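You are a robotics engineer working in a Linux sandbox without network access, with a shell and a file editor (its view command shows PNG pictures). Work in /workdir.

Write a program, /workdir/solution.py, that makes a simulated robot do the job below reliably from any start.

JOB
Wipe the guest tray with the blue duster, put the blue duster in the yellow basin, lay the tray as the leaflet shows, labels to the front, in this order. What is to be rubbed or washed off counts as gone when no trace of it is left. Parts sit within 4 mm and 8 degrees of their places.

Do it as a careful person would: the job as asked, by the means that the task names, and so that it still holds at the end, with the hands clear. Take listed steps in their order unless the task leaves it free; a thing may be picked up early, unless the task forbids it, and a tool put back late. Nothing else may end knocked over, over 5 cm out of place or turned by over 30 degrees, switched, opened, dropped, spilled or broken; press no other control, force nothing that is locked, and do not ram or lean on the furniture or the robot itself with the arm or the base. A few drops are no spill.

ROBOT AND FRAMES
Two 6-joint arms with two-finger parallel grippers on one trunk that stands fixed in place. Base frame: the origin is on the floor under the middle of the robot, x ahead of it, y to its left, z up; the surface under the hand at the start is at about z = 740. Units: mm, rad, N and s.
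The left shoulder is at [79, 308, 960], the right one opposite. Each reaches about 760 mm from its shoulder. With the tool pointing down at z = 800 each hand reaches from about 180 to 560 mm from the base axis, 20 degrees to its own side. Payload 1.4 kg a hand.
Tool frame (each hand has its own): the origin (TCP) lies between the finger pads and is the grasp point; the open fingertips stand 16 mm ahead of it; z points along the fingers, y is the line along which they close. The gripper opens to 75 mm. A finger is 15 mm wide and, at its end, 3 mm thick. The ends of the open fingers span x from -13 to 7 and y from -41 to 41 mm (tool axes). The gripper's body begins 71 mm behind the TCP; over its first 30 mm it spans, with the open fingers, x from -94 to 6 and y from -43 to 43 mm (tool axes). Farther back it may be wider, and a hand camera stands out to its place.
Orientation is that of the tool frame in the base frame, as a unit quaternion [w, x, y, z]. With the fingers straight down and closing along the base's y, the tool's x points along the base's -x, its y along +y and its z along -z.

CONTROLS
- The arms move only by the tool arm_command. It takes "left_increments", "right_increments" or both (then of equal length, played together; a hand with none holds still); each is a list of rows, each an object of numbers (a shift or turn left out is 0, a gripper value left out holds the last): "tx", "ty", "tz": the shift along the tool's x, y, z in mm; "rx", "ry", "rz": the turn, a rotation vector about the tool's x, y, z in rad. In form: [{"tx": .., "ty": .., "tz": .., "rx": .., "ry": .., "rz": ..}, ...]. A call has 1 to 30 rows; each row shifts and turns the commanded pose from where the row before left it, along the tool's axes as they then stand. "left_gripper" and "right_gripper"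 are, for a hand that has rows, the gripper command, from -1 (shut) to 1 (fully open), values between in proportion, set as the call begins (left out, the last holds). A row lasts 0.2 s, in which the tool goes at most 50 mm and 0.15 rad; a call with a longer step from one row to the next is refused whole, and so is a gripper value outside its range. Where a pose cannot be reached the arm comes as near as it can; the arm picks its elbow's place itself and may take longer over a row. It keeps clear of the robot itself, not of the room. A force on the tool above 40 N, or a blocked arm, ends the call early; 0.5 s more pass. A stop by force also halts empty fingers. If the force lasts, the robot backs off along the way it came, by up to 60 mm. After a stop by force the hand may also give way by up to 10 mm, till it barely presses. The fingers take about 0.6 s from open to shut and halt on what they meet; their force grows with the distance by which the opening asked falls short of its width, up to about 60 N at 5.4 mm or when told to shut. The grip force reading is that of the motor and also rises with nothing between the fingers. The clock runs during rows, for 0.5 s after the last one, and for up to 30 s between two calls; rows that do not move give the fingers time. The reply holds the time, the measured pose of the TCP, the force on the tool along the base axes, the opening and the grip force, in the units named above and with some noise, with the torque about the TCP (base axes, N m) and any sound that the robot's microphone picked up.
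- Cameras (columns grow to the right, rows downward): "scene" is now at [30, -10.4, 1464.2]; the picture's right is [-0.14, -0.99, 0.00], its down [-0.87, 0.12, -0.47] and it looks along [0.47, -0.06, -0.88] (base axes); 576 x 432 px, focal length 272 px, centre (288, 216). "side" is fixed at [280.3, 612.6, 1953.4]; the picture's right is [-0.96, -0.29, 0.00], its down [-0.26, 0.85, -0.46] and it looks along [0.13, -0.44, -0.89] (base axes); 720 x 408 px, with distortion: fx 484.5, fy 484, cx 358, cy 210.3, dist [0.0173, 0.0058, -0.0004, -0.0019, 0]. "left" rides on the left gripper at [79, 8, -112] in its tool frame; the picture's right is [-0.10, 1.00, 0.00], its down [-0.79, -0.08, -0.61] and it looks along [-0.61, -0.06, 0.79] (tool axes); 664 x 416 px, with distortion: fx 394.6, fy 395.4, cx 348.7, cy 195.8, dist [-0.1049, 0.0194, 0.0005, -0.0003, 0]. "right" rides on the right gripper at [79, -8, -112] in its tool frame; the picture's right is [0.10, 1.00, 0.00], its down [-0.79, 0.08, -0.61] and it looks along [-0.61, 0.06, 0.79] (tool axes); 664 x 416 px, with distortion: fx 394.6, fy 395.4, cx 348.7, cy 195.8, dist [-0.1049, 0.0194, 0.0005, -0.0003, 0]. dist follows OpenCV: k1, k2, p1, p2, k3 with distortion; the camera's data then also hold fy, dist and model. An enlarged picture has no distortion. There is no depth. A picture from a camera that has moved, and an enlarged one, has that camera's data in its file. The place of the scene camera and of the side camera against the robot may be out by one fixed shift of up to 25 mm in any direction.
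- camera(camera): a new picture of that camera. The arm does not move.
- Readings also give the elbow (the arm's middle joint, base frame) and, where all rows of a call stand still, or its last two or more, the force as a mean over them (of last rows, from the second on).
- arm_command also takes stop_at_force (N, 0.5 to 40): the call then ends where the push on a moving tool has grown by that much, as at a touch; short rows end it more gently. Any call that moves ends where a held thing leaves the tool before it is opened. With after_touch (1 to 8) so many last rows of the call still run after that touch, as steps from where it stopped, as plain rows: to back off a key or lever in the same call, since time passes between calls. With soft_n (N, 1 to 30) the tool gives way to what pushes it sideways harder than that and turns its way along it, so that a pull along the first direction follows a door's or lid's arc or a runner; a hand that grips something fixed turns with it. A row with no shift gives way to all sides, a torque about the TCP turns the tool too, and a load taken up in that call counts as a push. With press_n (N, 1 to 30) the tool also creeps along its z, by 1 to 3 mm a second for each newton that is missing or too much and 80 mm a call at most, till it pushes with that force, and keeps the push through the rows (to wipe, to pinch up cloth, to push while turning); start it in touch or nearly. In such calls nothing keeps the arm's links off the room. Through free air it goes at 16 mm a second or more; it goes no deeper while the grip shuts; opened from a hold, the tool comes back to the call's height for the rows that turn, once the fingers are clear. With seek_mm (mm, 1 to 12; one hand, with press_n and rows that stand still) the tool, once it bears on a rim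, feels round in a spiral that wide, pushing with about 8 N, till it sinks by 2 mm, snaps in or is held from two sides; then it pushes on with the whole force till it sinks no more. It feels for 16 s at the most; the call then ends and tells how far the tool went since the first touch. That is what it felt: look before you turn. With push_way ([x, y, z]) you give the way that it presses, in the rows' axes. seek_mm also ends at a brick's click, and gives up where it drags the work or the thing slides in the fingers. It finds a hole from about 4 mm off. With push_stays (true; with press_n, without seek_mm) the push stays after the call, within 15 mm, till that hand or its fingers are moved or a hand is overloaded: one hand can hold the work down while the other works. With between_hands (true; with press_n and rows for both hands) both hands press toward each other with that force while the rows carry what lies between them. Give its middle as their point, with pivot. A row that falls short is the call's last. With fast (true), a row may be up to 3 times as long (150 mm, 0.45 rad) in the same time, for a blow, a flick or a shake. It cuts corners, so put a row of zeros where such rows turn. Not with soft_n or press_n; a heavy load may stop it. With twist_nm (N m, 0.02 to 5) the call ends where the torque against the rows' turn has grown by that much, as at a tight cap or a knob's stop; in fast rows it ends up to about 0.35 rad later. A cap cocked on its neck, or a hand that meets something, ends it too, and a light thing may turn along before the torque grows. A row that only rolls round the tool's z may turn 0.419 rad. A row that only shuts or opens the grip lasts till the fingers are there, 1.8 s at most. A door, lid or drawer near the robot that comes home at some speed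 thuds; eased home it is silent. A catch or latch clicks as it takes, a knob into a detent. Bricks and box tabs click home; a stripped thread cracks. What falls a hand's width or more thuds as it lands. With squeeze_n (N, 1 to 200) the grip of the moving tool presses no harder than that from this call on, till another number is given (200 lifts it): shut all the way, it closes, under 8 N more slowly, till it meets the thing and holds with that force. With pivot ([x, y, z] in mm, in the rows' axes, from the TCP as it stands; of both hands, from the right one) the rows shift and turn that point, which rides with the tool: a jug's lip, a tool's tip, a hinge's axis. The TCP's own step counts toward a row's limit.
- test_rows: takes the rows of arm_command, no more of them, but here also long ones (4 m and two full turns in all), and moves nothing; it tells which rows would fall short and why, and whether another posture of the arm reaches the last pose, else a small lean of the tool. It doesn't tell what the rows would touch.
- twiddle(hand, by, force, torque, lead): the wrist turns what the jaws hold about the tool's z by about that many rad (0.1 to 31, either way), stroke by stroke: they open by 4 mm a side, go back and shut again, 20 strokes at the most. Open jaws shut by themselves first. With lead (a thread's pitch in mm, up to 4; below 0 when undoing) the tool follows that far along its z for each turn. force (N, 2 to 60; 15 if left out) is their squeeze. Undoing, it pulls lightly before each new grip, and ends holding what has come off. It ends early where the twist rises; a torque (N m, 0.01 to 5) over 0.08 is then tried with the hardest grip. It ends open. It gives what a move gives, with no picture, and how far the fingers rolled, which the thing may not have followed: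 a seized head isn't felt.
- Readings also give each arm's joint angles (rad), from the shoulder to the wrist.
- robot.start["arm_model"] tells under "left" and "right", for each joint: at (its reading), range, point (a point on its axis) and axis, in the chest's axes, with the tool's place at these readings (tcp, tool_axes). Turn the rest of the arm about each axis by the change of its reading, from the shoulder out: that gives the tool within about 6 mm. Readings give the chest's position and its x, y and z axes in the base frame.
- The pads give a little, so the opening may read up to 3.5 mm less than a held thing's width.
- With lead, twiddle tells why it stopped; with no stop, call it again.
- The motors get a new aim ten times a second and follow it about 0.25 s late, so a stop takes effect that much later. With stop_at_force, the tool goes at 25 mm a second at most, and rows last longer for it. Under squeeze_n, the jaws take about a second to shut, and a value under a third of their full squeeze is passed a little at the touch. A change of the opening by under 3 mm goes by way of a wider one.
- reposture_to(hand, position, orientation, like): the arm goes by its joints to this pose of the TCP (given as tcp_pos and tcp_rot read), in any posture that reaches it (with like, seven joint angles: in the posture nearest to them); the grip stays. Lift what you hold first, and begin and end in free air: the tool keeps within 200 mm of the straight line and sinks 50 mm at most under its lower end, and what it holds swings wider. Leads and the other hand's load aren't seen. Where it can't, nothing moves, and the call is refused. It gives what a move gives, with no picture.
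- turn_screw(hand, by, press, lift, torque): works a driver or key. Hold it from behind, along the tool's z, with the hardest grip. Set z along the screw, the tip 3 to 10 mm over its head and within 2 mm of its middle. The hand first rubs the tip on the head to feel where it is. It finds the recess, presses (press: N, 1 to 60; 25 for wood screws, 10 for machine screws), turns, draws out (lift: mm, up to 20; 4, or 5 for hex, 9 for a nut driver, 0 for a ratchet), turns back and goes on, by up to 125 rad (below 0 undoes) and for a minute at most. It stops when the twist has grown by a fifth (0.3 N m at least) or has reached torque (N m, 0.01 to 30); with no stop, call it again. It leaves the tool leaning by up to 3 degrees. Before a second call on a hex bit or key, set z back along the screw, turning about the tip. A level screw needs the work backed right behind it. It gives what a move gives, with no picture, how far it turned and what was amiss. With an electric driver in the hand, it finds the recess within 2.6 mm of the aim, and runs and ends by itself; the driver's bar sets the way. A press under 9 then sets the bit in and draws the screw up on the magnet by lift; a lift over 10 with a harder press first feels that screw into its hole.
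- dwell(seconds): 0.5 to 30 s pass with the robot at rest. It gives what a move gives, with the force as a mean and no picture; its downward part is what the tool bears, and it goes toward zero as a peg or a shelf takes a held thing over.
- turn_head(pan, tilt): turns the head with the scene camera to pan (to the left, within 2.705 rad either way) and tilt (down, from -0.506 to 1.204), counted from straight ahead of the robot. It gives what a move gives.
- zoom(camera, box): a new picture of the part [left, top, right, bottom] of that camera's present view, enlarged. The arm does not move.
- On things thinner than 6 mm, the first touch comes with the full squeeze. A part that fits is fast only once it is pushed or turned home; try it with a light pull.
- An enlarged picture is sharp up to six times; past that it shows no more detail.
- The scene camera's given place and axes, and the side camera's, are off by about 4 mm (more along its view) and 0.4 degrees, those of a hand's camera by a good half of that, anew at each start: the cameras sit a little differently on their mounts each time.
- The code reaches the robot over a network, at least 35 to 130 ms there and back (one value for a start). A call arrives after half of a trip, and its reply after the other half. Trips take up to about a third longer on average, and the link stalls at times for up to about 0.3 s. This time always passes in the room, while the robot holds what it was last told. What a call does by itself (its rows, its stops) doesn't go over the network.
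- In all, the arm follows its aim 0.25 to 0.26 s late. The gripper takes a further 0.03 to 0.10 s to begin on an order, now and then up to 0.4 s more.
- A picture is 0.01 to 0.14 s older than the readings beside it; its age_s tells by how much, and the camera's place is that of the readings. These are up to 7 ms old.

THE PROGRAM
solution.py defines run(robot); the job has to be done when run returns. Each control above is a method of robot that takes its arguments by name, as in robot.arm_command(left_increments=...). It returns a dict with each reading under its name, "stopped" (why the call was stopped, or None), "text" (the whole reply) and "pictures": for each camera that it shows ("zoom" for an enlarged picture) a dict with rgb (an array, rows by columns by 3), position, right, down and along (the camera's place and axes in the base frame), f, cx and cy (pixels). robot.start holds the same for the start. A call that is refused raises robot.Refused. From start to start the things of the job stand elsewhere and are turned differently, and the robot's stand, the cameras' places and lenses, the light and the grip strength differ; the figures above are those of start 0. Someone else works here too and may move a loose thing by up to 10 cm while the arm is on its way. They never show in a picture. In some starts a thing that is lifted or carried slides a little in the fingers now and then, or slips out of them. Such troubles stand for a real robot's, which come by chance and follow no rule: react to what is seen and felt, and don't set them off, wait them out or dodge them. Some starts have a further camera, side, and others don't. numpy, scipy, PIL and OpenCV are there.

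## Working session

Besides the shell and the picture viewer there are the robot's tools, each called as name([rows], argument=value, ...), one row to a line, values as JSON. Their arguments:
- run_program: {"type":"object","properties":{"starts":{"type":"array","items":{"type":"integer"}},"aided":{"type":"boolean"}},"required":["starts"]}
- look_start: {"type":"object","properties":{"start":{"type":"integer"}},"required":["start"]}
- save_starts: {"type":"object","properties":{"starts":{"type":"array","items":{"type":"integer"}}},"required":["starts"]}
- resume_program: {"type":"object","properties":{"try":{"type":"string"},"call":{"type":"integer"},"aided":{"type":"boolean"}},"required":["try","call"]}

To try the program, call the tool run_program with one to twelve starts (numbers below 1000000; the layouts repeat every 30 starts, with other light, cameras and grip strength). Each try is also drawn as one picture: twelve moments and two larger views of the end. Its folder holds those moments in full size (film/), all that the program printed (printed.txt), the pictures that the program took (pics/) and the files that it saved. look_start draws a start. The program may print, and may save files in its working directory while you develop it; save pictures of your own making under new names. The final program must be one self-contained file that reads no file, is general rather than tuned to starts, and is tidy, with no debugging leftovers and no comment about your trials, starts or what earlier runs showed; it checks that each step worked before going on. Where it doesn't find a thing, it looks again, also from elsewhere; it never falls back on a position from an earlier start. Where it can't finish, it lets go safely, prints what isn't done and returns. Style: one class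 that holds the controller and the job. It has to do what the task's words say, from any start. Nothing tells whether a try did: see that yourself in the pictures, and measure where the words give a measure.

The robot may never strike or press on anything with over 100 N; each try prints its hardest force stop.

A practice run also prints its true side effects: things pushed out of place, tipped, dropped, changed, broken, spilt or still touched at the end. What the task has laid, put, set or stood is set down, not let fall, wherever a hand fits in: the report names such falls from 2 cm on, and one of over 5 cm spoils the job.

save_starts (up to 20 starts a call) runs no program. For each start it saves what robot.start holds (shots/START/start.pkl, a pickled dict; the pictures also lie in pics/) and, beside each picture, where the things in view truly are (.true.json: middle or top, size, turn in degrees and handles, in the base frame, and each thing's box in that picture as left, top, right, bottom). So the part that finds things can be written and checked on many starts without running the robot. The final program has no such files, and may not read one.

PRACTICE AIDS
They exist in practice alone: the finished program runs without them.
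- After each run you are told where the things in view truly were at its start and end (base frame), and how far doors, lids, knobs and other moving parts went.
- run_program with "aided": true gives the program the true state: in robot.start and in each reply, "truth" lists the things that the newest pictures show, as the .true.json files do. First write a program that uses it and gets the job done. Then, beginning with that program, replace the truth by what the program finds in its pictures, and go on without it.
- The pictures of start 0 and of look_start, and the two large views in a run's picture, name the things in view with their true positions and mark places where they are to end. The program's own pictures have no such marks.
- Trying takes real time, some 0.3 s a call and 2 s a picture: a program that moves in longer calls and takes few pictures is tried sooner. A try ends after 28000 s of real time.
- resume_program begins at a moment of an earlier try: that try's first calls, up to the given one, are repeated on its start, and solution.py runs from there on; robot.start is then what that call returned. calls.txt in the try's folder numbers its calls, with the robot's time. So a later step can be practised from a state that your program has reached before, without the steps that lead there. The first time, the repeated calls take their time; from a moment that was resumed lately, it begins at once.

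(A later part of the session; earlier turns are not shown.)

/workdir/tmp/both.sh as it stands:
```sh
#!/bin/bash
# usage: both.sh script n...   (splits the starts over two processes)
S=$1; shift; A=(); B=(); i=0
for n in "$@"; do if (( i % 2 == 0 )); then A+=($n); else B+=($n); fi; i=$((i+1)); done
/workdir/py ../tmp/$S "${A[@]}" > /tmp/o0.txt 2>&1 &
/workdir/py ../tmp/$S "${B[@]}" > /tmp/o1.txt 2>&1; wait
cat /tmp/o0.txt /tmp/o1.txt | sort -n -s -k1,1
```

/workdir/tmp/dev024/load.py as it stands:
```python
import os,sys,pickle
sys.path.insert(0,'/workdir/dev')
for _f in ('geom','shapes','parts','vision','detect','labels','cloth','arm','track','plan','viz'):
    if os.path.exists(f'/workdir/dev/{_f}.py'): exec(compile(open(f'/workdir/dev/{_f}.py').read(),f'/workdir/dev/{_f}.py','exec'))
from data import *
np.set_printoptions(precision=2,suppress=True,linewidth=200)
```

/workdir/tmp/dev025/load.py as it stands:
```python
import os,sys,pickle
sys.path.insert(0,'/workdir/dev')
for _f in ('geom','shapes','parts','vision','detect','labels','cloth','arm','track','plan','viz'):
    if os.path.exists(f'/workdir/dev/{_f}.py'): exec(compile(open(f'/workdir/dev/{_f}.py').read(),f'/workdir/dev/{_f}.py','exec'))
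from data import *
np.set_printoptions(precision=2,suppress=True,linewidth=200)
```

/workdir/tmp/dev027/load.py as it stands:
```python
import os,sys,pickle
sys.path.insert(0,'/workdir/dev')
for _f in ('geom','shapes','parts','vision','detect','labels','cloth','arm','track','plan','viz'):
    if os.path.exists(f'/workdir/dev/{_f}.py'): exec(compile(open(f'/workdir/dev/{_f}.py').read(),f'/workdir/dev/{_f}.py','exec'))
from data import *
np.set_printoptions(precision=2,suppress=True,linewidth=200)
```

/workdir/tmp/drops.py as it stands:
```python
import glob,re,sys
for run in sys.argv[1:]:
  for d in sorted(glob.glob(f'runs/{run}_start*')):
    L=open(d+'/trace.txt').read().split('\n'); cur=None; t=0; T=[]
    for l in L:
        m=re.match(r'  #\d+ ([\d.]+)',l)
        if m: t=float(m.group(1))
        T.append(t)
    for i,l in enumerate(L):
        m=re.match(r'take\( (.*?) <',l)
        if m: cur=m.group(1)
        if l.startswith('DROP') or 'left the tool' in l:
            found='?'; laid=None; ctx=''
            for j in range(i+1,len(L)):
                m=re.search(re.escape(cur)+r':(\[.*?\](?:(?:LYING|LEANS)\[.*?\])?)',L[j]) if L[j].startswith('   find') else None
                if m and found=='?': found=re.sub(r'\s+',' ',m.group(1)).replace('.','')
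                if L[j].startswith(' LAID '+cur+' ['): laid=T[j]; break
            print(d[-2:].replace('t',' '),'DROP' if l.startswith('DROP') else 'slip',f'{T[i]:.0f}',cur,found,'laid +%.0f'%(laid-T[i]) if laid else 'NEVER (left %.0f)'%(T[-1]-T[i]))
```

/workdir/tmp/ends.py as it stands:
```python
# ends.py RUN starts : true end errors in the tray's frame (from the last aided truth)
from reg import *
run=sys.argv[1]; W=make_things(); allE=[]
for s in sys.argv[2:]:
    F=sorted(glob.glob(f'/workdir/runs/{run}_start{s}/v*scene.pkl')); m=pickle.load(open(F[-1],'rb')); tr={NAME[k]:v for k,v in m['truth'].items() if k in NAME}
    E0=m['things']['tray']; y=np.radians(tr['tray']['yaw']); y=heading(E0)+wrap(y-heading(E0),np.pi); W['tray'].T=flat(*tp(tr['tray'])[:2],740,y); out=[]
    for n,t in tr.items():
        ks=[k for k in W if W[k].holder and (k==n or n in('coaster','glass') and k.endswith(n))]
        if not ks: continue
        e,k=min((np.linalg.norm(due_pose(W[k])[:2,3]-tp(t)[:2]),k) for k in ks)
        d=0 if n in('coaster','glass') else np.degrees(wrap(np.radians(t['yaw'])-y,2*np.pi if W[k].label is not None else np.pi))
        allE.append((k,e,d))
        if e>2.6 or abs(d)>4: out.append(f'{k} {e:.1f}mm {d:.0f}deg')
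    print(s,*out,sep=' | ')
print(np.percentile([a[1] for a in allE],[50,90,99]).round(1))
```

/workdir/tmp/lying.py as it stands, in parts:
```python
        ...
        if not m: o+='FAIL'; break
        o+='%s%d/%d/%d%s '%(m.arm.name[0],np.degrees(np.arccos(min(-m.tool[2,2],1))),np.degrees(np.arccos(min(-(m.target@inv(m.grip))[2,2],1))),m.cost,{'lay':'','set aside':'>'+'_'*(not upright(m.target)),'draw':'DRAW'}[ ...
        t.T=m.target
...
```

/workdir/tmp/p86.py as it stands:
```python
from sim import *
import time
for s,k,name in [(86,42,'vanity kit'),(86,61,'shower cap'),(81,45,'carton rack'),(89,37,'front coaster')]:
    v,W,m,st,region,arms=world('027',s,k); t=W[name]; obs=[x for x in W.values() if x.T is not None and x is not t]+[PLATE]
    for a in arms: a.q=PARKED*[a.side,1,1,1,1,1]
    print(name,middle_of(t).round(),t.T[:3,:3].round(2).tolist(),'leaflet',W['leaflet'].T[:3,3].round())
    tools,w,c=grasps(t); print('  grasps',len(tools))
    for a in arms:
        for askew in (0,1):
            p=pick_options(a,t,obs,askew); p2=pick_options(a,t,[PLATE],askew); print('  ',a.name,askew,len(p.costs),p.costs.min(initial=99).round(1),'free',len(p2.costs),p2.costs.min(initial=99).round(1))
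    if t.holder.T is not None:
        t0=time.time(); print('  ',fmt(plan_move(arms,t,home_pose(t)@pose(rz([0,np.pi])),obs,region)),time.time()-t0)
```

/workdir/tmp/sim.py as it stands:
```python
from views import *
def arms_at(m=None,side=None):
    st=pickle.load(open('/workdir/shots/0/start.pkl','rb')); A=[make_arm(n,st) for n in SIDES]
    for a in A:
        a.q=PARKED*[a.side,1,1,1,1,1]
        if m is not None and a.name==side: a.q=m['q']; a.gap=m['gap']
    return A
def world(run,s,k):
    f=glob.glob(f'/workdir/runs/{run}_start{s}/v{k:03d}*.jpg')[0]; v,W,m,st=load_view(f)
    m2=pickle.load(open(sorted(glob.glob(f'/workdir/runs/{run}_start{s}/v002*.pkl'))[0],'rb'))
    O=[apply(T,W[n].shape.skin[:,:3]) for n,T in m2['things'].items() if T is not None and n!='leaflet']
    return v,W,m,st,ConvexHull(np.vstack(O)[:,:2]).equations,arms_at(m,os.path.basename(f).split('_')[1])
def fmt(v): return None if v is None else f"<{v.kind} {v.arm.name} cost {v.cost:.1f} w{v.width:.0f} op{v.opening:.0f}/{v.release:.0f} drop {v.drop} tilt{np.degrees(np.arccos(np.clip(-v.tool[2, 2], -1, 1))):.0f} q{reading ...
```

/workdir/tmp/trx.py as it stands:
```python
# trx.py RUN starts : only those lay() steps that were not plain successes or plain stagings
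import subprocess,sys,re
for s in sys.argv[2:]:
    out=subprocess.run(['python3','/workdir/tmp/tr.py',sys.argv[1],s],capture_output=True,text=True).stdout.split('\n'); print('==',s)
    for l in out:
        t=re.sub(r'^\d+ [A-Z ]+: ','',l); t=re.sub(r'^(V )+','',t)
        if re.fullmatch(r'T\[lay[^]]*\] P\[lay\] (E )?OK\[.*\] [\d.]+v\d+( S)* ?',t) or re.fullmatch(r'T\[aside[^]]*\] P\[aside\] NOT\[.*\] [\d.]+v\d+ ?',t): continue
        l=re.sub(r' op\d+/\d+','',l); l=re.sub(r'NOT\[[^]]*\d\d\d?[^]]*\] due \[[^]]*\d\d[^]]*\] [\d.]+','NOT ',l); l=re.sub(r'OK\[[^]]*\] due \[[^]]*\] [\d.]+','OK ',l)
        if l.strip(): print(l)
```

```bash
cd /workdir && sed -i "s/'draw':'DRAW'/'hook':'HOOK'/" tmp/lying.py && (time tmp/both.sh det.py $(seq 0 29)) 2>&1 | tail -45
```

```text
0 3 missing [] shift [3. 0.] scale 0.9998 rms 0.3 []
1 3 missing [] shift [5. 2.] scale 1.0006 rms 1.2 [('soap dish', 4.1, 0)]
2 3 missing [] shift [8. 5.] scale 1.0004 rms 0.5 []
3 5 missing [] shift [-4. -4.] scale 1.0005 rms 0.7 []
4 3 missing [] shift [-1. -4.] scale 0.9998 rms 0.4 []
5 3 missing [] shift [-2.  4.] scale 1.0003 rms 0.4 []
6 3 missing [] shift [2. 9.] scale 0.9999 rms 0.5 []
7 4 missing [] shift [-5.  4.] scale 0.9998 rms 0.4 []
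8 4 missing [] shift [-4. -9.] scale 1.0005 rms 0.6 []
9 4 missing [] shift [ 1. -1.] scale 1.0007 rms 0.5 []
10 3 missing [] shift [4. 3.] scale 1.0002 rms 0.4 []
11 3 missing [] shift [-3.  4.] scale 1.0014 rms 1.0 [('soap dish', 3.2, 0)]
12 4 missing ['shampoo'] shift [-2.  7.] scale 1.0010 rms 1.0 [('soap dish', 3.3, 0)]
13 4 missing [] shift [-4. -6.] scale 1.0002 rms 0.4 []
14 4 missing [] shift [8. 7.] scale 1.0007 rms 0.6 []
15 4 missing [] shift [8. 4.] scale 1.0008 rms 0.5 []
16 4 missing [] shift [ 1. -4.] scale 1.0007 rms 1.0 [('soap dish', 3.3, 1)]
17 4 missing [] shift [-1. -5.] scale 1.0006 rms 0.6 []
18 3 missing [] shift [2. 5.] scale 1.0003 rms 0.5 []
19 4 missing [] shift [ 0. -4.] scale 1.0008 rms 1.0 [('soap dish', 3.3, 1)]
20 4 missing [] shift [5. 6.] scale 1.0001 rms 0.3 []
21 3 missing [] shift [6. 4.] scale 1.0007 rms 1.1 [('soap dish', 3.4, 0)]
22 3 missing ['shampoo', 'body lotion'] shift [3. 2.] scale 1.0002 rms 0.5 []
23 3 missing [] shift [-4.  0.] scale 1.0000 rms 0.5 []
24 3 missing [] shift [ 0. -6.] scale 0.9998 rms 0.5 []
25 3 missing [] shift [-4. -2.] scale 1.0014 rms 0.9 [('soap dish', 2.9, 0)]
26 3 missing [] shift [  2. -10.] scale 1.0000 rms 0.4 []
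27 4 missing [] shift [4. 2.] scale 1.0005 rms 0.9 [('soap dish', 2.9, 0)]
28 5 missing [] shift [-9. -7.] scale 1.0013 rms 0.7 []
29 4 missing ['dental kit', 'conditioner'] shift [-0.  5.] scale 1.0000 rms 0.5 []

real	0m57.634s
user	1m50.309s
sys	0m1.453s
```

```bash
cd /workdir && (./py ../tmp/p86.py 2>&1 | head -30) ; (time timeout 500 tmp/both.sh lying.py $(seq 0 32)) 2>&1 | tail -40
```

```text
vanity kit [513. 105. 768.] [[-0.0, 0.21, 0.98], [1.0, -0.02, 0.01], [0.02, 0.98, -0.21]] leaflet [611.  53. 740.]
  grasps 156
   left 0 26 0.5 free 32 0.5
   left 1 495 1.5 free 495 1.5
   right 0 7 1.5 free 13 1.5
   right 1 357 2.5 free 487 2.5
   <set aside left cost 25.8 w45 op69/65 drop 3.0 tilt13 q[-0.4   1.09  0.98  0.87 -0.1  -0.39] to [244. 460. 751.]> 1.2115554809570312
shower cap [573.  91. 767.] [[0.01, 0.47, 0.88], [1.0, 0.01, -0.02], [-0.02, 0.88, -0.47]] leaflet [611.  53. 740.]
  grasps 156
   left 0 14 0.8 free 22 0.8
   left 1 494 1.7 free 499 1.7
   right 0 0 99.0 free 4 2.3
   right 1 21 6.0 free 371 3.1
   <set aside left cost 29.3 w45 op69/65 drop 6.0 tilt22 q[-0.39  1.22  0.76  0.79 -0.12 -0.36] to [248. 469. 751.]> 0.9687581062316895
carton rack [512. 375. 760.] [[-0.84, 0.0, -0.54], [0.54, 0.0, -0.84], [0.0, -1.0, -0.0]] leaflet [673. 199. 740.]
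  grasps 108
   left 0 18 0.8 free 27 0.8
   left 1 500 1.8 free 500 1.8
   right 0 0 99.0 free 0 99.0
   right 1 0 99.0 free 0 99.0
   <set aside left cost 9.2 w30 op54/50 drop 0.0 tilt30 q[0.3  0.68 1.84 0.27 0.39 0.8 ] to [309. 514. 836.]> 1.5165843963623047
Traceback (most recent call last):
  File "/workdir/dev/../tmp/p86.py", line 6, in <module>
    print(name,middle_of(t).round(),t.T[:3,:3].round(2).tolist(),'leaflet',W['leaflet'].T[:3,3].round())
               ~~~~~~~~~^^^
  File "/workdir/dev/parts.py", line 182, in middle_of
    return apply(thing.T, thing.shape.middle)
  File "/workdir/dev/geom.py", line 70, in apply
    origin = T[..., :3, 3] if T.ndim == 2 or points.ndim == 1 else T[..., None, :3, 3]
                              ^^^^^^
0 body lotion rest1 at [420. 185. 757.] z[ 0.3 -0.9  0. ]: l24/65/8> r4/4/0  1s
Traceback (most recent call last):
  File "/workdir/dev/../tmp/lying.py", line 29, in <module>
    o+='%s%d/%d/%d%s '%(m.arm.name[0],np.degrees(np.arccos(min(-m.tool[2,2],1))),np.degrees(np.arccos(min(-(m.target@inv(m.grip))[2,2],1))),m.cost,{'lay':'','set aside':'>'+'_'*(not upright(m.target)),'hook':'HOOK'}[m.kind])
                                                                                                            ^^^^^^^^
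AttributeError: 'types.SimpleNamespace' object has no attribute 'target'
1 shampoo rest1 at [518. 328. 757.] z[0.9 0.4 0. ]: l10/10/70>_ l45/44/4> l0/0/0  2s
2 dental kit rest3 at [485. 305. 840.] z[-0.  0. -1.]: l50/40/72>_ l45/44/4> l0/0/0  4s
3 shower cap rest3 at [446. 364. 815.] z[ 0.  0. -1.]: l10/10/110>_ l50/40/8>_ l45/45/3  3s
4 soap rest3 at [561. 258. 762.] z[ 0.  0. -1.]: l50/40/11>_ l54/34/4  4s
5 front glass rest2 at [ 561. -223.  825.] z[-0. -0. -1.]: r54/37/11>_ l40/49/1  1s
6 back cover rest1 at [ 486. -372.  756.] z[ 0. -0. -1.]: r34/55/8>_ r30/59/2  4s
7 back coaster rest2 at [ 557. -344.  770.] z[0.9 0.3 0. ]: r35/35/94>_ r0/0/93>_ r0/0/93>_ r0/0/93>_ r0/0/93>_ LOOP 5s
8 soap dish rest3 at [506. 415. 758.] z[ 0. -0. -1.]: l55/35/15>_ l65/25/6  4s
9 carton rack rest2 at [448. 398. 836.] z[ 0.2 -1.   0. ]: l49/40/4  0s
10 bottle stand rest3 at [291. 312. 764.] z[ 0. -0. -1.]: l50/39/10>_ l65/24/3  1s
11 body lotion rest1 at [554. 321. 757.] z[ 0.8 -0.6  0. ]: l20/20/23>_ l35/55/5> r0/0/0  2s
13 dental kit rest3 at [503. 274. 840.] z[-0. -0. -1.]: l50/39/72>_ l45/44/5> l15/15/0  3s
15 soap rest3 at [456. 273. 762.] z[ 0.  0. -1.]: l50/40/13>_ l55/34/6  10s
17 back cover rest2 at [ 628. -287.  769.] z[0.7 0.8 0. ]: r35/35/6>_ r45/44/1  1s
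19 soap dish rest2 at [600. 208. 783.] z[-0.7 -0.7  0. ]: l24/24/9>_ l65/25/5  4s
21 bottle stand rest1 at [294. 399. 766.] z[-0.1 -1.   0. ]: l34/55/9>_ l54/34/3  2s
23 shampoo rest1 at [447. 243. 757.] z[-0.9 -0.3  0. ]: l40/49/4> l0/0/0  1s
25 shower cap rest2 at [415. 296. 762.] z[0.4 0.9 0. ]: l29/60/7> l9/9/0  0s
27 front glass rest1 at [ 439. -350.  766.] z[-1.  -0.2  0. ]: r45/44/1  0s
29 back coaster rest2 at [346. -19. 774.] z[-0.3 -0.9  0. ]: r59/29/6  0s
31 carton rack rest2 at [519. 415. 836.] z[1.  0.2 0. ]: l14/14/9>_ l44/45/5  1s

real	0m36.249s
user	0m53.376s
sys	0m0.192s
```

```bash
cd /workdir && cp -r dev tmp/dev028 && ./build.sh dev/debug.py
```

```text
3206 solution.py
```

run_program(starts=[100,101,102,103,104,105,106,107,108,109,110,111], aided=true)

```text
start 100: the program ran to its end; ended at 1181 s after 709 calls; force stops 0; side effects: none; picture: runs/028_start100/film.png
truly, at the start (base frame, mm): blue duster middle [333.0, -245.0, 750.0]; guest tray middle [410.0, 50.0, 750.0], turned -90.0 degrees; basin top [333.0, -245.0, 744.0], turned -88.0 degrees; teak bottle stand middle [303.0, 357.0, 752.0], turned -92.0 degrees; shampoo miniature middle [411.0, 582.0, 787.0], turned 135.0 degrees; conditioner miniature middle [373.0, 420.0, 787.0], turned 71.0 degrees; shower gel miniature middle [373.0, 482.0, 787.0], turned 151.0 degrees; body lotion miniature middle [242.0, 189.0, 787.0], turned -100.0 degrees; teak carton rack middle [475.0, 383.0, 755.0], turned -103.0 degrees; dental kit carton middle [582.0, 156.0, 790.0], turned 158.0 degrees; vanity kit carton middle [592.0, 534.0, 777.0], turned -50.0 degrees; shower cap carton middle [385.0, 305.0, 777.0], turned -63.0 degrees; grey soap dish middle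 [607.0, 394.0, 749.0], turned -5.0 degrees; wrapped guest soap middle [563.0, 287.0, 751.0], turned -117.0 degrees; teak coaster middle [516.0, -194.0, 748.0], turned -92.0 degrees; tooth glass middle [768.0, -332.0, 783.0], turned -14.0 degrees
truly, at the end (base frame, mm): blue duster middle [331.0, -244.0, 753.0]; guest tray middle [410.0, 50.0, 750.0], turned -90.0 degrees; basin top [333.0, -245.0, 744.0], turned -88.0 degrees; teak bottle stand middle [412.0, 108.0, 756.0], turned -90.0 degrees; shampoo miniature middle [413.0, 177.0, 797.0], turned -94.0 degrees; conditioner miniature middle [413.0, 131.0, 797.0], turned -91.0 degrees; shower gel miniature middle [413.0, 85.0, 797.0], turned -92.0 degrees; body lotion miniature middle [413.0, 39.0, 797.0], turned -90.0 degrees; teak carton rack middle [495.0, 107.0, 759.0], turned 90.0 degrees; dental kit carton middle [496.0, 166.0, 800.0], turned -90.0 degrees; vanity kit carton middle [495.0, 108.0, 787.0], turned -90.0 degrees; shower cap carton middle [495.0, 46.0, 787.0], turned -90.0 degrees; grey soap dish middle [335.0, 109.0, 753.0], turned -90.0 degrees; wrapped guest soap middle [335.0, 109.0, 759.0], turned -90.0 degrees; teak coaster middle [460.0, -69.0, 752.0], turned -77.0 degrees; tooth glass middle [366.0, -68.0, 793.0], turned 74.0 degrees
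marks 72 [ 7.  9. 12. 15. 54.]
marks 0 []
Done: tray wiped, duster in the basin, tray laid.
1179 s; tries 22114422211211211

start 101: the program ran to its end; ended at 1020 s after 613 calls; force stops 0; side effects: none; picture: runs/028_start101/film.png
truly, at the start (base frame, mm): blue duster middle [297.0, -327.0, 750.0]; guest tray middle [329.0, -19.0, 750.0], turned -90.0 degrees; basin top [297.0, -328.0, 744.0], turned -88.0 degrees; teak bottle stand middle [271.0, 295.0, 752.0], turned 83.0 degrees; shampoo miniature middle [470.0, 277.0, 787.0], turned 121.0 degrees; conditioner miniature middle [465.0, 201.0, 787.0], turned 65.0 degrees; shower gel miniature middle [394.0, 220.0, 787.0], turned -95.0 degrees; body lotion miniature middle [565.0, 289.0, 787.0], turned -13.0 degrees; teak carton rack middle [290.0, 510.0, 755.0], turned 169.0 degrees; dental kit carton middle [441.0, 391.0, 790.0], turned -95.0 degrees; vanity kit carton middle [510.0, 88.0, 777.0], turned 174.0 degrees; shower cap carton middle [407.0, 314.0, 777.0], turned 72.0 degrees; grey soap dish middle [747.0, 279.0, 749.0], turned -112.0 degrees; wrapped guest soap middle [365.0, 403.0, 751.0], turned 96.0 degrees; teak coaster middle [440.0, -266.0, 748.0], turned -93.0 degrees; tooth glass middle [530.0, 21.0, 783.0], turned -112.0 degrees
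truly, at the end (base frame, mm): blue duster middle [294.0, -327.0, 752.0]; guest tray middle [329.0, -19.0, 750.0], turned -90.0 degrees; basin top [297.0, -328.0, 744.0], turned -88.0 degrees; teak bottle stand middle [331.0, 40.0, 756.0], turned -90.0 degrees; shampoo miniature middle [331.0, 108.0, 797.0], turned -91.0 degrees; conditioner miniature middle [332.0, 62.0, 797.0], turned -91.0 degrees; shower gel miniature middle [331.0, 18.0, 797.0], turned -90.0 degrees; body lotion miniature middle [330.0, -28.0, 797.0], turned -90.0 degrees; teak carton rack middle [413.0, 42.0, 759.0], turned 90.0 degrees; dental kit carton middle [414.0, 101.0, 800.0], turned -90.0 degrees; vanity kit carton middle [414.0, 41.0, 787.0], turned -90.0 degrees; shower cap carton middle [413.0, -18.0, 787.0], turned -91.0 degrees; grey soap dish middle [253.0, 39.0, 753.0], turned 90.0 degrees; wrapped guest soap middle [254.0, 39.0, 759.0], turned -90.0 degrees; teak coaster middle [378.0, -137.0, 752.0], turned -15.0 degrees; tooth glass middle [378.0, -137.0, 793.0], turned 97.0 degrees
marks 72 [ 8. 10. 12. 16. 56.]
marks 0 []
Done: tray wiped, duster in the basin, tray laid.
1019 s; tries 11211111111111221

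start 102: the program ran to its end; ended at 1310 s after 774 calls; force stops 0; side effects: none; picture: runs/028_start102/film.png
truly, at the start (base frame, mm): blue duster middle [266.0, -275.0, 750.0]; guest tray middle [296.0, 43.0, 750.0], turned -87.0 degrees; basin top [266.0, -275.0, 744.0], turned -87.0 degrees; teak bottle stand middle [246.0, 564.0, 752.0], turned -15.0 degrees; shampoo miniature middle [179.0, 473.0, 787.0], turned -87.0 degrees; conditioner miniature middle [250.0, 326.0, 787.0], turned -98.0 degrees; shower gel miniature middle [508.0, 198.0, 787.0], turned -153.0 degrees; body lotion miniature middle [416.0, 589.0, 787.0], turned -60.0 degrees; teak carton rack middle [432.0, 358.0, 755.0], turned -95.0 degrees; dental kit carton middle [278.0, 457.0, 790.0], turned -18.0 degrees; vanity kit carton middle [323.0, 283.0, 777.0], turned 20.0 degrees; shower cap carton middle [514.0, 542.0, 777.0], turned -80.0 degrees; grey soap dish middle [581.0, 417.0, 749.0], turned -23.0 degrees; wrapped guest soap middle [510.0, 45.0, 751.0], turned 176.0 degrees; teak coaster middle [411.0, -208.0, 748.0], turned 6.0 degrees; tooth glass middle [508.0, -129.0, 783.0], turned 157.0 degrees
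truly, at the end (base frame, mm): blue duster middle [265.0, -276.0, 752.0]; guest tray middle [297.0, 43.0, 750.0], turned -87.0 degrees; basin top [266.0, -275.0, 744.0], turned -87.0 degrees; teak bottle stand middle [296.0, 102.0, 756.0], turned -87.0 degrees; shampoo miniature middle [293.0, 171.0, 797.0], turned -85.0 degrees; conditioner miniature middle [296.0, 124.0, 797.0], turned -90.0 degrees; shower gel miniature middle [298.0, 79.0, 797.0], turned -87.0 degrees; body lotion miniature middle [300.0, 32.0, 797.0], turned -88.0 degrees; teak carton rack middle [378.0, 108.0, 759.0], turned -87.0 degrees; dental kit carton middle [375.0, 168.0, 800.0], turned -87.0 degrees; vanity kit carton middle [379.0, 109.0, 787.0], turned -87.0 degrees; shower cap carton middle [381.0, 49.0, 787.0], turned -87.0 degrees; grey soap dish middle [218.0, 97.0, 753.0], turned -87.0 degrees; wrapped guest soap middle [220.0, 96.0, 759.0], turned -87.0 degrees; teak coaster middle [353.0, -73.0, 752.0], turned -21.0 degrees; tooth glass middle [354.0, -72.0, 793.0], turned 175.0 degrees
marks 72 [ 7.  9. 11. 13. 53.]
marks 0 []
Done: tray wiped, duster in the basin, tray laid.
1309 s; tries 11611643113151211

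start 103: the program ran to its end; ended at 1198 s after 689 calls; force stops 0; side effects: none; picture: runs/028_start103/film.png
truly, at the start (base frame, mm): blue duster middle [354.0, -287.0, 750.0]; guest tray middle [424.0, 60.0, 750.0], turned -93.0 degrees; basin top [354.0, -287.0, 744.0], turned -99.0 degrees; teak bottle stand middle [274.0, 407.0, 752.0], turned -88.0 degrees; shampoo miniature middle [368.0, 364.0, 787.0], turned -52.0 degrees; conditioner miniature middle [430.0, 440.0, 787.0], turned 114.0 degrees; shower gel miniature middle [243.0, 173.0, 787.0], turned 163.0 degrees; body lotion miniature middle [612.0, 357.0, 787.0], turned -178.0 degrees; teak carton rack middle [525.0, 375.0, 755.0], turned -92.0 degrees; dental kit carton middle [632.0, 231.0, 790.0], turned -18.0 degrees; vanity kit carton middle [444.0, 326.0, 777.0], turned 11.0 degrees; shower cap carton middle [363.0, 296.0, 777.0], turned 149.0 degrees; grey soap dish middle [728.0, 326.0, 749.0], turned 113.0 degrees; wrapped guest soap middle [657.0, 510.0, 751.0], turned -144.0 degrees; teak coaster middle [633.0, -293.0, 748.0], turned -139.0 degrees; tooth glass middle [604.0, -386.0, 783.0], turned 167.0 degrees
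truly, at the end (base frame, mm): blue duster middle [354.0, -290.0, 753.0]; guest tray middle [424.0, 60.0, 750.0], turned -93.0 degrees; basin top [354.0, -287.0, 744.0], turned -99.0 degrees; teak bottle stand middle [429.0, 118.0, 756.0], turned 87.0 degrees; shampoo miniature middle [433.0, 187.0, 797.0], turned -93.0 degrees; conditioner miniature middle [431.0, 140.0, 797.0], turned -93.0 degrees; shower gel miniature middle [428.0, 95.0, 797.0], turned -95.0 degrees; body lotion miniature middle [424.0, 49.0, 797.0], turned -93.0 degrees; teak carton rack middle [513.0, 112.0, 759.0], turned 86.0 degrees; dental kit carton middle [517.0, 172.0, 800.0], turned -94.0 degrees; vanity kit carton middle [513.0, 112.0, 787.0], turned -93.0 degrees; shower cap carton middle [508.0, 52.0, 787.0], turned -94.0 degrees; grey soap dish middle [353.0, 123.0, 753.0], turned -93.0 degrees; wrapped guest soap middle [353.0, 122.0, 759.0], turned -93.0 degrees; teak coaster middle [466.0, -61.0, 752.0], turned -142.0 degrees; tooth glass middle [371.0, -57.0, 793.0], turned 179.0 degrees
marks 72 [ 7.  9. 11. 15. 53.]
marks 0 []
Done: tray wiped, duster in the basin, tray laid.
1197 s; tries 14211112112122111

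start 104: the program ran to its end; ended at 1162 s after 697 calls; force stops 0; side effects: none; picture: runs/028_start104/film.png
truly, at the start (base frame, mm): blue duster middle [290.0, -312.0, 750.0]; guest tray middle [345.0, 69.0, 750.0], turned -91.0 degrees; basin top [290.0, -313.0, 744.0], turned -88.0 degrees; teak bottle stand middle [243.0, 373.0, 752.0], turned -80.0 degrees; shampoo miniature middle [344.0, 338.0, 787.0], turned -135.0 degrees; conditioner miniature middle [329.0, 610.0, 787.0], turned 35.0 degrees; shower gel miniature middle [407.0, 445.0, 787.0], turned -31.0 degrees; body lotion miniature middle [312.0, 523.0, 787.0], turned -149.0 degrees; teak carton rack middle [504.0, 327.0, 755.0], turned 13.0 degrees; dental kit carton middle [554.0, 70.0, 790.0], turned -132.0 degrees; vanity kit carton middle [326.0, 441.0, 777.0], turned -149.0 degrees; shower cap carton middle [644.0, 402.0, 777.0], turned -152.0 degrees; grey soap dish middle [539.0, 519.0, 749.0], turned 76.0 degrees; wrapped guest soap middle [560.0, 232.0, 751.0], turned -37.0 degrees; teak coaster middle [516.0, -186.0, 748.0], turned 166.0 degrees; tooth glass middle [564.0, -60.0, 783.0], turned -125.0 degrees
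truly, at the end (base frame, mm): blue duster middle [289.0, -313.0, 752.0]; guest tray middle [345.0, 69.0, 750.0], turned -91.0 degrees; basin top [290.0, -313.0, 744.0], turned -88.0 degrees; teak bottle stand middle [350.0, 128.0, 756.0], turned -91.0 degrees; shampoo miniature middle [350.0, 198.0, 797.0], turned -93.0 degrees; conditioner miniature middle [350.0, 151.0, 797.0], turned -92.0 degrees; shower gel miniature middle [349.0, 105.0, 797.0], turned -91.0 degrees; body lotion miniature middle [348.0, 60.0, 797.0], turned -90.0 degrees; teak carton rack middle [432.0, 128.0, 759.0], turned -91.0 degrees; dental kit carton middle [433.0, 188.0, 800.0], turned -91.0 degrees; vanity kit carton middle [432.0, 128.0, 787.0], turned -91.0 degrees; shower cap carton middle [432.0, 69.0, 787.0], turned -91.0 degrees; grey soap dish middle [271.0, 130.0, 753.0], turned -91.0 degrees; wrapped guest soap middle [271.0, 128.0, 759.0], turned -92.0 degrees; teak coaster middle [393.0, -50.0, 752.0], turned 76.0 degrees; tooth glass middle [299.0, -48.0, 793.0], turned -36.0 degrees
marks 72 [ 9. 11. 13. 16. 58.]
marks 0 []
Done: tray wiped, duster in the basin, tray laid.
1160 s; tries 32212263121211111

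start 105: the program ran to its end; ended at 1621 s after 961 calls; force stops 0; side effects: none; picture: runs/028_start105/film.png
truly, at the start (base frame, mm): blue duster middle [418.0, -326.0, 750.0]; guest tray middle [426.0, -15.0, 750.0], turned -89.0 degrees; basin top [418.0, -327.0, 744.0], turned -86.0 degrees; teak bottle stand middle [339.0, 316.0, 752.0], turned 105.0 degrees; shampoo miniature middle [492.0, 310.0, 787.0], turned -180.0 degrees; conditioner miniature middle [531.0, 489.0, 787.0], turned 61.0 degrees; shower gel miniature middle [654.0, 130.0, 787.0], turned -143.0 degrees; body lotion miniature middle [592.0, 493.0, 787.0], turned -3.0 degrees; teak carton rack middle [564.0, 278.0, 755.0], turned 96.0 degrees; dental kit carton middle [745.0, 252.0, 790.0], turned 147.0 degrees; vanity kit carton middle [430.0, 309.0, 777.0], turned -153.0 degrees; shower cap carton middle [443.0, 214.0, 777.0], turned -157.0 degrees; grey soap dish middle [651.0, 389.0, 749.0], turned -96.0 degrees; wrapped guest soap middle [445.0, 393.0, 751.0], turned 91.0 degrees; teak coaster middle [647.0, -185.0, 748.0], turned -74.0 degrees; tooth glass middle [660.0, -37.0, 783.0], turned 12.0 degrees
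truly, at the end (base frame, mm): blue duster middle [416.0, -320.0, 753.0]; guest tray middle [426.0, -15.0, 750.0], turned -89.0 degrees; basin top [418.0, -325.0, 744.0], turned -86.0 degrees; teak bottle stand middle [427.0, 43.0, 756.0], turned -89.0 degrees; shampoo miniature middle [425.0, 111.0, 797.0], turned -85.0 degrees; conditioner miniature middle [427.0, 65.0, 797.0], turned -92.0 degrees; shower gel miniature middle [428.0, 19.0, 797.0], turned -89.0 degrees; body lotion miniature middle [427.0, -25.0, 797.0], turned -88.0 degrees; teak carton rack middle [509.0, 44.0, 759.0], turned -90.0 degrees; dental kit carton middle [509.0, 103.0, 800.0], turned -90.0 degrees; vanity kit carton middle [509.0, 44.0, 787.0], turned -89.0 degrees; shower cap carton middle [510.0, -15.0, 787.0], turned -89.0 degrees; grey soap dish middle [348.0, 43.0, 753.0], turned -89.0 degrees; wrapped guest soap middle [349.0, 41.0, 759.0], turned -89.0 degrees; teak coaster middle [477.0, -133.0, 752.0], turned -101.0 degrees; tooth glass middle [477.0, -131.0, 793.0], turned -25.0 degrees
marks 72 [ 7.  9. 11. 14. 52.]
marks 0 []
Not done: laying the back cover
1620 s; tries 515222222217121161

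start 106: the program ran to its end; ended at 1168 s after 650 calls; force stops 0; side effects: none; picture: runs/028_start106/film.png
truly, at the start (base frame, mm): blue duster middle [307.0, -230.0, 750.0]; guest tray middle [370.0, 76.0, 750.0], turned -90.0 degrees; basin top [306.0, -230.0, 744.0], turned -80.0 degrees; teak bottle stand middle [230.0, 469.0, 752.0], turned -95.0 degrees; shampoo miniature middle [303.0, 297.0, 787.0], turned -42.0 degrees; conditioner miniature middle [386.0, 638.0, 787.0], turned 96.0 degrees; shower gel miniature middle [381.0, 413.0, 787.0], turned 84.0 degrees; body lotion miniature middle [496.0, 365.0, 787.0], turned 14.0 degrees; teak carton rack middle [684.0, 381.0, 755.0], turned -162.0 degrees; dental kit carton middle [555.0, 243.0, 790.0], turned -7.0 degrees; vanity kit carton middle [304.0, 390.0, 777.0], turned 68.0 degrees; shower cap carton middle [238.0, 630.0, 777.0], turned 138.0 degrees; grey soap dish middle [501.0, 466.0, 749.0], turned -115.0 degrees; wrapped guest soap middle [501.0, 606.0, 751.0], turned 177.0 degrees; teak coaster middle [721.0, -202.0, 748.0], turned 129.0 degrees; tooth glass middle [513.0, -307.0, 783.0], turned -56.0 degrees
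truly, at the end (base frame, mm): blue duster middle [305.0, -225.0, 752.0]; guest tray middle [370.0, 76.0, 750.0], turned -90.0 degrees; basin top [306.0, -230.0, 744.0], turned -80.0 degrees; teak bottle stand middle [372.0, 135.0, 756.0], turned 89.0 degrees; shampoo miniature middle [372.0, 203.0, 797.0], turned -91.0 degrees; conditioner miniature middle [372.0, 157.0, 797.0], turned -91.0 degrees; shower gel miniature middle [371.0, 113.0, 797.0], turned -91.0 degrees; body lotion miniature middle [372.0, 65.0, 797.0], turned -92.0 degrees; teak carton rack middle [454.0, 136.0, 759.0], turned 90.0 degrees; dental kit carton middle [455.0, 196.0, 800.0], turned -89.0 degrees; vanity kit carton middle [455.0, 136.0, 787.0], turned -90.0 degrees; shower cap carton middle [456.0, 76.0, 787.0], turned -90.0 degrees; grey soap dish middle [295.0, 135.0, 753.0], turned 90.0 degrees; wrapped guest soap middle [296.0, 134.0, 759.0], turned -90.0 degrees; teak coaster middle [325.0, -44.0, 752.0], turned 144.0 degrees; tooth glass middle [421.0, -43.0, 793.0], turned -148.0 degrees
marks 72 [ 9. 10. 13. 17. 57.]
marks 0 []
Done: tray wiped, duster in the basin, tray laid.
1166 s; tries 21312111111121211

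start 107: the program ran to its end; ended at 1335 s after 797 calls; force stops 0; side effects: none; picture: runs/028_start107/film.png
truly, at the start (base frame, mm): blue duster middle [356.0, -206.0, 750.0]; guest tray middle [388.0, 107.0, 750.0], turned -94.0 degrees; basin top [356.0, -207.0, 744.0], turned -77.0 degrees; teak bottle stand middle [291.0, 439.0, 752.0], turned -78.0 degrees; shampoo miniature middle [488.0, 614.0, 787.0], turned -119.0 degrees; conditioner miniature middle [420.0, 597.0, 787.0], turned -59.0 degrees; shower gel miniature middle [383.0, 382.0, 787.0], turned 85.0 degrees; body lotion miniature middle [296.0, 595.0, 787.0], turned -166.0 degrees; teak carton rack middle [482.0, 459.0, 755.0], turned -89.0 degrees; dental kit carton middle [589.0, 290.0, 790.0], turned 118.0 degrees; vanity kit carton middle [377.0, 518.0, 777.0], turned 142.0 degrees; shower cap carton middle [624.0, 537.0, 777.0], turned 169.0 degrees; grey soap dish middle [597.0, 444.0, 749.0], turned 130.0 degrees; wrapped guest soap middle [741.0, 482.0, 751.0], turned 100.0 degrees; teak coaster middle [596.0, -61.0, 748.0], turned -161.0 degrees; tooth glass middle [584.0, 46.0, 783.0], turned -139.0 degrees
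truly, at the end (base frame, mm): blue duster middle [355.0, -207.0, 752.0]; guest tray middle [388.0, 107.0, 750.0], turned -94.0 degrees; basin top [356.0, -207.0, 744.0], turned -77.0 degrees; teak bottle stand middle [394.0, 165.0, 756.0], turned 85.0 degrees; shampoo miniature middle [400.0, 233.0, 797.0], turned -97.0 degrees; conditioner miniature middle [396.0, 189.0, 797.0], turned -93.0 degrees; shower gel miniature middle [393.0, 142.0, 797.0], turned -96.0 degrees; body lotion miniature middle [389.0, 96.0, 797.0], turned -95.0 degrees; teak carton rack middle [478.0, 160.0, 759.0], turned -94.0 degrees; dental kit carton middle [482.0, 220.0, 800.0], turned -94.0 degrees; vanity kit carton middle [478.0, 160.0, 787.0], turned -94.0 degrees; shower cap carton middle [473.0, 100.0, 787.0], turned -94.0 degrees; grey soap dish middle [316.0, 170.0, 753.0], turned 85.0 degrees; wrapped guest soap middle [317.0, 170.0, 759.0], turned -95.0 degrees; teak coaster middle [430.0, -13.0, 752.0], turned -149.0 degrees; tooth glass middle [429.0, -12.0, 793.0], turned -143.0 degrees
marks 72 [ 7. 10. 12. 15. 56.]
marks 0 []
Done: tray wiped, duster in the basin, tray laid.
1334 s; tries 11413422121121221

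start 108: the program ran to its end; ended at 1057 s after 636 calls; force stops 0; side effects: none; picture: runs/028_start108/film.png
truly, at the start (base frame, mm): blue duster middle [315.0, -312.0, 750.0]; guest tray middle [325.0, 1.0, 750.0], turned -92.0 degrees; basin top [314.0, -313.0, 744.0], turned -88.0 degrees; teak bottle stand middle [229.0, 339.0, 752.0], turned -92.0 degrees; shampoo miniature middle [257.0, 493.0, 787.0], turned 38.0 degrees; conditioner miniature middle [532.0, 517.0, 787.0], turned 89.0 degrees; shower gel miniature middle [312.0, 253.0, 787.0], turned 75.0 degrees; body lotion miniature middle [344.0, 405.0, 787.0], turned -102.0 degrees; teak carton rack middle [479.0, 344.0, 755.0], turned -102.0 degrees; dental kit carton middle [309.0, 347.0, 790.0], turned 153.0 degrees; vanity kit carton middle [468.0, 533.0, 777.0], turned 112.0 degrees; shower cap carton middle [367.0, 326.0, 777.0], turned -85.0 degrees; grey soap dish middle [586.0, 417.0, 749.0], turned -99.0 degrees; wrapped guest soap middle [570.0, 315.0, 751.0], turned -62.0 degrees; teak coaster middle [647.0, -321.0, 748.0], turned 4.0 degrees; tooth glass middle [521.0, -290.0, 783.0], turned 34.0 degrees
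truly, at the end (base frame, mm): blue duster middle [307.0, -311.0, 751.0]; guest tray middle [326.0, 1.0, 750.0], turned -92.0 degrees; basin top [314.0, -313.0, 744.0], turned -88.0 degrees; teak bottle stand middle [329.0, 59.0, 756.0], turned -92.0 degrees; shampoo miniature middle [332.0, 129.0, 797.0], turned -92.0 degrees; conditioner miniature middle [330.0, 83.0, 797.0], turned -91.0 degrees; shower gel miniature middle [329.0, 37.0, 797.0], turned -95.0 degrees; body lotion miniature middle [327.0, -9.0, 797.0], turned -92.0 degrees; teak carton rack middle [413.0, 55.0, 759.0], turned -91.0 degrees; dental kit carton middle [413.0, 115.0, 800.0], turned -91.0 degrees; vanity kit carton middle [413.0, 55.0, 787.0], turned -92.0 degrees; shower cap carton middle [411.0, -4.0, 787.0], turned -93.0 degrees; grey soap dish middle [253.0, 61.0, 753.0], turned -91.0 degrees; wrapped guest soap middle [252.0, 61.0, 759.0], turned -91.0 degrees; teak coaster middle [277.0, -116.0, 752.0], turned 63.0 degrees; tooth glass middle [277.0, -117.0, 793.0], turned 121.0 degrees
marks 72 [ 8. 10. 12. 15. 51.]
marks 0 []
Done: tray wiped, duster in the basin, tray laid.
1056 s; tries 11111221131112111

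start 109: the program ran to its end; ended at 1593 s after 876 calls; force stops 0; side effects: none; picture: runs/028_start109/film.png
truly, at the start (base frame, mm): blue duster middle [387.0, -350.0, 750.0]; guest tray middle [460.0, 0.0, 750.0], turned -90.0 degrees; basin top [387.0, -351.0, 744.0], turned -89.0 degrees; teak bottle stand middle [333.0, 296.0, 752.0], turned -83.0 degrees; shampoo miniature middle [284.0, 154.0, 787.0], turned -98.0 degrees; conditioner miniature middle [455.0, 457.0, 787.0], turned -158.0 degrees; shower gel miniature middle [445.0, 239.0, 787.0], turned -51.0 degrees; body lotion miniature middle [393.0, 508.0, 787.0], turned 64.0 degrees; teak carton rack middle [516.0, 299.0, 755.0], turned -90.0 degrees; dental kit carton middle [653.0, -69.0, 790.0], turned 84.0 degrees; vanity kit carton middle [415.0, 376.0, 777.0], turned 128.0 degrees; shower cap carton middle [591.0, 485.0, 777.0], turned 146.0 degrees; grey soap dish middle [733.0, 355.0, 749.0], turned 73.0 degrees; wrapped guest soap middle [424.0, 304.0, 751.0], turned 171.0 degrees; teak coaster middle [647.0, -245.0, 748.0], turned 1.0 degrees; tooth glass middle [745.0, -254.0, 783.0], turned -160.0 degrees
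truly, at the end (base frame, mm): blue duster middle [390.0, -352.0, 752.0]; guest tray middle [460.0, 0.0, 750.0], turned -90.0 degrees; basin top [387.0, -351.0, 744.0], turned -89.0 degrees; teak bottle stand middle [462.0, 58.0, 756.0], turned -92.0 degrees; shampoo miniature middle [465.0, 127.0, 797.0], turned -93.0 degrees; conditioner miniature middle [463.0, 82.0, 797.0], turned -95.0 degrees; shower gel miniature middle [461.0, 36.0, 797.0], turned -85.0 degrees; body lotion miniature middle [461.0, -11.0, 797.0], turned -92.0 degrees; teak carton rack middle [546.0, 57.0, 759.0], turned -90.0 degrees; dental kit carton middle [546.0, 118.0, 800.0], turned -90.0 degrees; vanity kit carton middle [546.0, 57.0, 787.0], turned -90.0 degrees; shower cap carton middle [545.0, -2.0, 787.0], turned -90.0 degrees; grey soap dish middle [390.0, 58.0, 753.0], turned 90.0 degrees; wrapped guest soap middle [388.0, 57.0, 759.0], turned -89.0 degrees; teak coaster middle [416.0, -119.0, 752.0], turned -16.0 degrees; tooth glass middle [510.0, -118.0, 793.0], turned 95.0 degrees
marks 72 [ 8. 10. 13. 16. 55.]
marks 0 []
Done: tray wiped, duster in the basin, tray laid.
1592 s; tries 241641323115172211

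start 110: the program ran to its end; ended at 1201 s after 722 calls; force stops 0; side effects: none; picture: runs/028_start110/film.png
truly, at the start (base frame, mm): blue duster middle [332.0, -365.0, 750.0]; guest tray middle [357.0, -49.0, 750.0], turned -101.0 degrees; basin top [332.0, -365.0, 744.0], turned -91.0 degrees; teak bottle stand middle [232.0, 286.0, 752.0], turned -93.0 degrees; shampoo miniature middle [307.0, 211.0, 787.0], turned -96.0 degrees; conditioner miniature middle [259.0, 481.0, 787.0], turned 167.0 degrees; shower gel miniature middle [396.0, 247.0, 787.0], turned -165.0 degrees; body lotion miniature middle [315.0, 318.0, 787.0], turned -103.0 degrees; teak carton rack middle [461.0, 278.0, 755.0], turned -91.0 degrees; dental kit carton middle [696.0, 238.0, 790.0], turned -118.0 degrees; vanity kit carton middle [390.0, 445.0, 777.0], turned 108.0 degrees; shower cap carton middle [334.0, 472.0, 777.0], turned -178.0 degrees; grey soap dish middle [593.0, 360.0, 749.0], turned -178.0 degrees; wrapped guest soap middle [552.0, 258.0, 751.0], turned 5.0 degrees; teak coaster middle [467.0, -312.0, 748.0], turned -85.0 degrees; tooth glass middle [539.0, -575.0, 783.0], turned -44.0 degrees
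truly, at the end (base frame, mm): blue duster middle [326.0, -364.0, 752.0]; guest tray middle [358.0, -49.0, 750.0], turned -101.0 degrees; basin top [332.0, -365.0, 744.0], turned -91.0 degrees; teak bottle stand middle [371.0, 8.0, 756.0], turned -101.0 degrees; shampoo miniature middle [384.0, 76.0, 797.0], turned -101.0 degrees; conditioner miniature middle [377.0, 30.0, 797.0], turned -101.0 degrees; shower gel miniature middle [368.0, -14.0, 797.0], turned -101.0 degrees; body lotion miniature middle [358.0, -60.0, 797.0], turned -101.0 degrees; teak carton rack middle [452.0, -10.0, 759.0], turned -101.0 degrees; dental kit carton middle [463.0, 50.0, 800.0], turned -102.0 degrees; vanity kit carton middle [451.0, -9.0, 787.0], turned -101.0 degrees; shower cap carton middle [440.0, -68.0, 787.0], turned -101.0 degrees; grey soap dish middle [294.0, 22.0, 753.0], turned 79.0 degrees; wrapped guest soap middle [294.0, 21.0, 759.0], turned -102.0 degrees; teak coaster middle [384.0, -175.0, 752.0], turned -154.0 degrees; tooth glass middle [290.0, -157.0, 793.0], turned -147.0 degrees
marks 72 [ 8. 11. 13. 17. 56.]
marks 0 []
Done: tray wiped, duster in the basin, tray laid.
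1200 s; tries 21412133532112111

start 111: the program ran to its end; ended at 1451 s after 871 calls; force stops 0; side effects: none; picture: runs/028_start111/film.png
truly, at the start (base frame, mm): blue duster middle [355.0, -203.0, 750.0]; guest tray middle [406.0, 154.0, 750.0], turned -90.0 degrees; basin top [355.0, -203.0, 744.0], turned -102.0 degrees; teak bottle stand middle [313.0, 494.0, 752.0], turned -104.0 degrees; shampoo miniature middle [579.0, 96.0, 787.0], turned 21.0 degrees; conditioner miniature middle [400.0, 553.0, 787.0], turned 73.0 degrees; shower gel miniature middle [242.0, 346.0, 787.0], turned -7.0 degrees; body lotion miniature middle [618.0, 562.0, 787.0], turned 113.0 degrees; teak carton rack middle [469.0, 629.0, 755.0], turned -86.0 degrees; dental kit carton middle [602.0, 649.0, 790.0], turned -2.0 degrees; vanity kit carton middle [315.0, 674.0, 777.0], turned 108.0 degrees; shower cap carton middle [414.0, 421.0, 777.0], turned 85.0 degrees; grey soap dish middle [587.0, 445.0, 749.0], turned -110.0 degrees; wrapped guest soap middle [716.0, 490.0, 751.0], turned -60.0 degrees; teak coaster middle [604.0, -13.0, 748.0], turned -149.0 degrees; tooth glass middle [593.0, -123.0, 783.0], turned 20.0 degrees
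truly, at the end (base frame, mm): blue duster middle [356.0, -200.0, 751.0]; guest tray middle [406.0, 154.0, 750.0], turned -90.0 degrees; basin top [355.0, -203.0, 744.0], turned -102.0 degrees; teak bottle stand middle [408.0, 212.0, 756.0], turned 90.0 degrees; shampoo miniature middle [409.0, 282.0, 797.0], turned -90.0 degrees; conditioner miniature middle [409.0, 235.0, 797.0], turned -96.0 degrees; shower gel miniature middle [408.0, 190.0, 797.0], turned -90.0 degrees; body lotion miniature middle [407.0, 143.0, 797.0], turned -91.0 degrees; teak carton rack middle [492.0, 213.0, 759.0], turned -90.0 degrees; dental kit carton middle [492.0, 273.0, 800.0], turned -90.0 degrees; vanity kit carton middle [492.0, 212.0, 787.0], turned -90.0 degrees; shower cap carton middle [492.0, 153.0, 787.0], turned -91.0 degrees; grey soap dish middle [330.0, 212.0, 753.0], turned 90.0 degrees; wrapped guest soap middle [331.0, 212.0, 759.0], turned -90.0 degrees; teak coaster middle [457.0, 36.0, 752.0], turned 173.0 degrees; tooth glass middle [360.0, 36.0, 793.0], turned 35.0 degrees
marks 72 [ 8. 10. 13. 16. 59.]
marks 0 []
Done: tray wiped, duster in the basin, tray laid.
1450 s; tries 11613114111471121
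```

```bash
cd /workdir && ./py ../tmp/ends.py 028 $(seq 100 111); python3 tmp/drops.py 028; python3 tmp/trx.py 028 105 | tail -60
```

```text
100 | shampoo 1.0mm -4deg
101 | carton rack 3.2mm 0deg | shower cap 3.2mm -1deg
102 | carton rack 2.8mm 0deg | dental kit 2.8mm 0deg | vanity kit 3.6mm 0deg | shower cap 3.7mm 0deg
103
104 | carton rack 2.7mm 0deg | dental kit 2.7mm 0deg | vanity kit 2.7mm 0deg | shower cap 4.0mm 0deg
105 | shampoo 1.3mm 4deg
106
107 | back glass 2.8mm 0deg
108
109 | shampoo 3.0mm -3deg | conditioner 1.4mm -5deg | shower gel 1.4mm 5deg | soap dish 5.0mm 0deg | soap 3.2mm 1deg
110
111 | conditioner 1.0mm -6deg
[1.2 2.4 3.8]
00 slip 584 vanity kit [473 388 777] laid +50
02 slip 945 front glass [ 465 -375 782] laid +44
03 slip 841 shampoo [368 371 787] laid +41
05 slip 367 carton rack [551 280 755] laid +240
05 slip 397 carton rack [545 279 755] laid +209
05 slip 428 carton rack [530 280 755] laid +179
05 slip 456 carton rack [523 277 755] laid +150
05 slip 1330 body lotion [ 530 -426 757]LYING[96 29 -0] laid +263
07 slip 627 vanity kit [393 465 777] laid +48
10 slip 393 soap dish [591 356 749] laid +34
10 slip 657 dental kit [372 423 790] laid +40
10 slip 750 conditioner [248 435 757]LYING[-35 -94 -0] laid +442
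10 slip 783 conditioner [242 440 757]LYING[-37 -93 -0] laid +409
10 slip 906 shampoo [318 213 788] laid +36
11 slip 732 dental kit [307 434 790] laid +50
11 slip 958 body lotion [285 456 788] laid +50
11 slip 1097 soap [278 449 751] laid +31
== 105
S T[> )] P[aside] S 
106 CARTON RACK: T[lay L c1.5 w40 tilt10] P[aside] <<ng left the tool; the commanded pose is now the measured one>> F(carton rackv023) 
128 CARTON RACK: S T[lay L c2.8 w40 tilt25] P[lay] <<ng left the tool; the commanded pose is now the measured one>> F(carton rackv026) 
155 CARTON RACK: S T[lay L c2.3 w40 tilt5] P[lay] <<ng left the tool; the commanded pose is now the measured one>> F(carton rackv029) 
183 CARTON RACK: S T[lay L c2.1 w40 tilt10] P[lay] <<ng left the tool; the commanded pose is now the measured one>> F(carton rackv032) 
328 CARTON RACK: S T[lay L c2.6 w40 tilt20] P[lay] OK v062 
370 SOAP DISH: OK v062 S 
449 SOAP DISH: T[nudge L c2.7 w4 tilt0] Txv076 OK v076 
537 SOAP DISH: T[nudge L c2.7 w4 tilt0] Txv089 OK v089 
614 SOAP DISH: T[nudge L c2.7 w4 tilt0] Txv101 OK v101 S 
813 CONDITIONER: T[lay L c0.9 w35 tilt10] Txv134 OK v134 
977 BACK COASTER: OK v158 
1018 FRONT GLASS: T[lay R c2.7 w53 tilt50] P[lay] E NOT[1.7 0.4 0 ] due [0.5 4.2] 0.1v175 
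1078 FRONT COASTER: T[nudge R c5.5 w60 tilt30] OK v178 S 
1105 BACK COVER: T[borrow R w24 tilt0> )] S F(back coverv183) P[aside] NOT v185 
1151 BODY LOTION: T[lay R c0.2 w35 tilt10] P[lay] <<ng left the tool; the commanded pose is now the measured one>> F(body lotionv187) 
1168 BACK COVER: T[aside R c6.8 w59 tilt40] P[aside] F(back coverv191) sxv191 
1193 BACK COVER: S LYINGv192 T[lay R c7.7 w59 tilt25] F(back coverv193) sxv193 Txv193 
1212 BACK COVER: S LYINGv194 T[lay R c17.1 w59 tilt45] F(back coverv195) sxv195 Txv195 
1227 FRONT COVER: S V F(back coverv197) sxv197 T[lay R c1.2 w59 tilt10] P[lay] E OK v209 
1439 BACK COVER: V NOT v230 
1448 BACK COVER: V NOT v231 
1457 BACK COVER: V NOT v232 
1466 BACK COVER: V NOT v233 S
```

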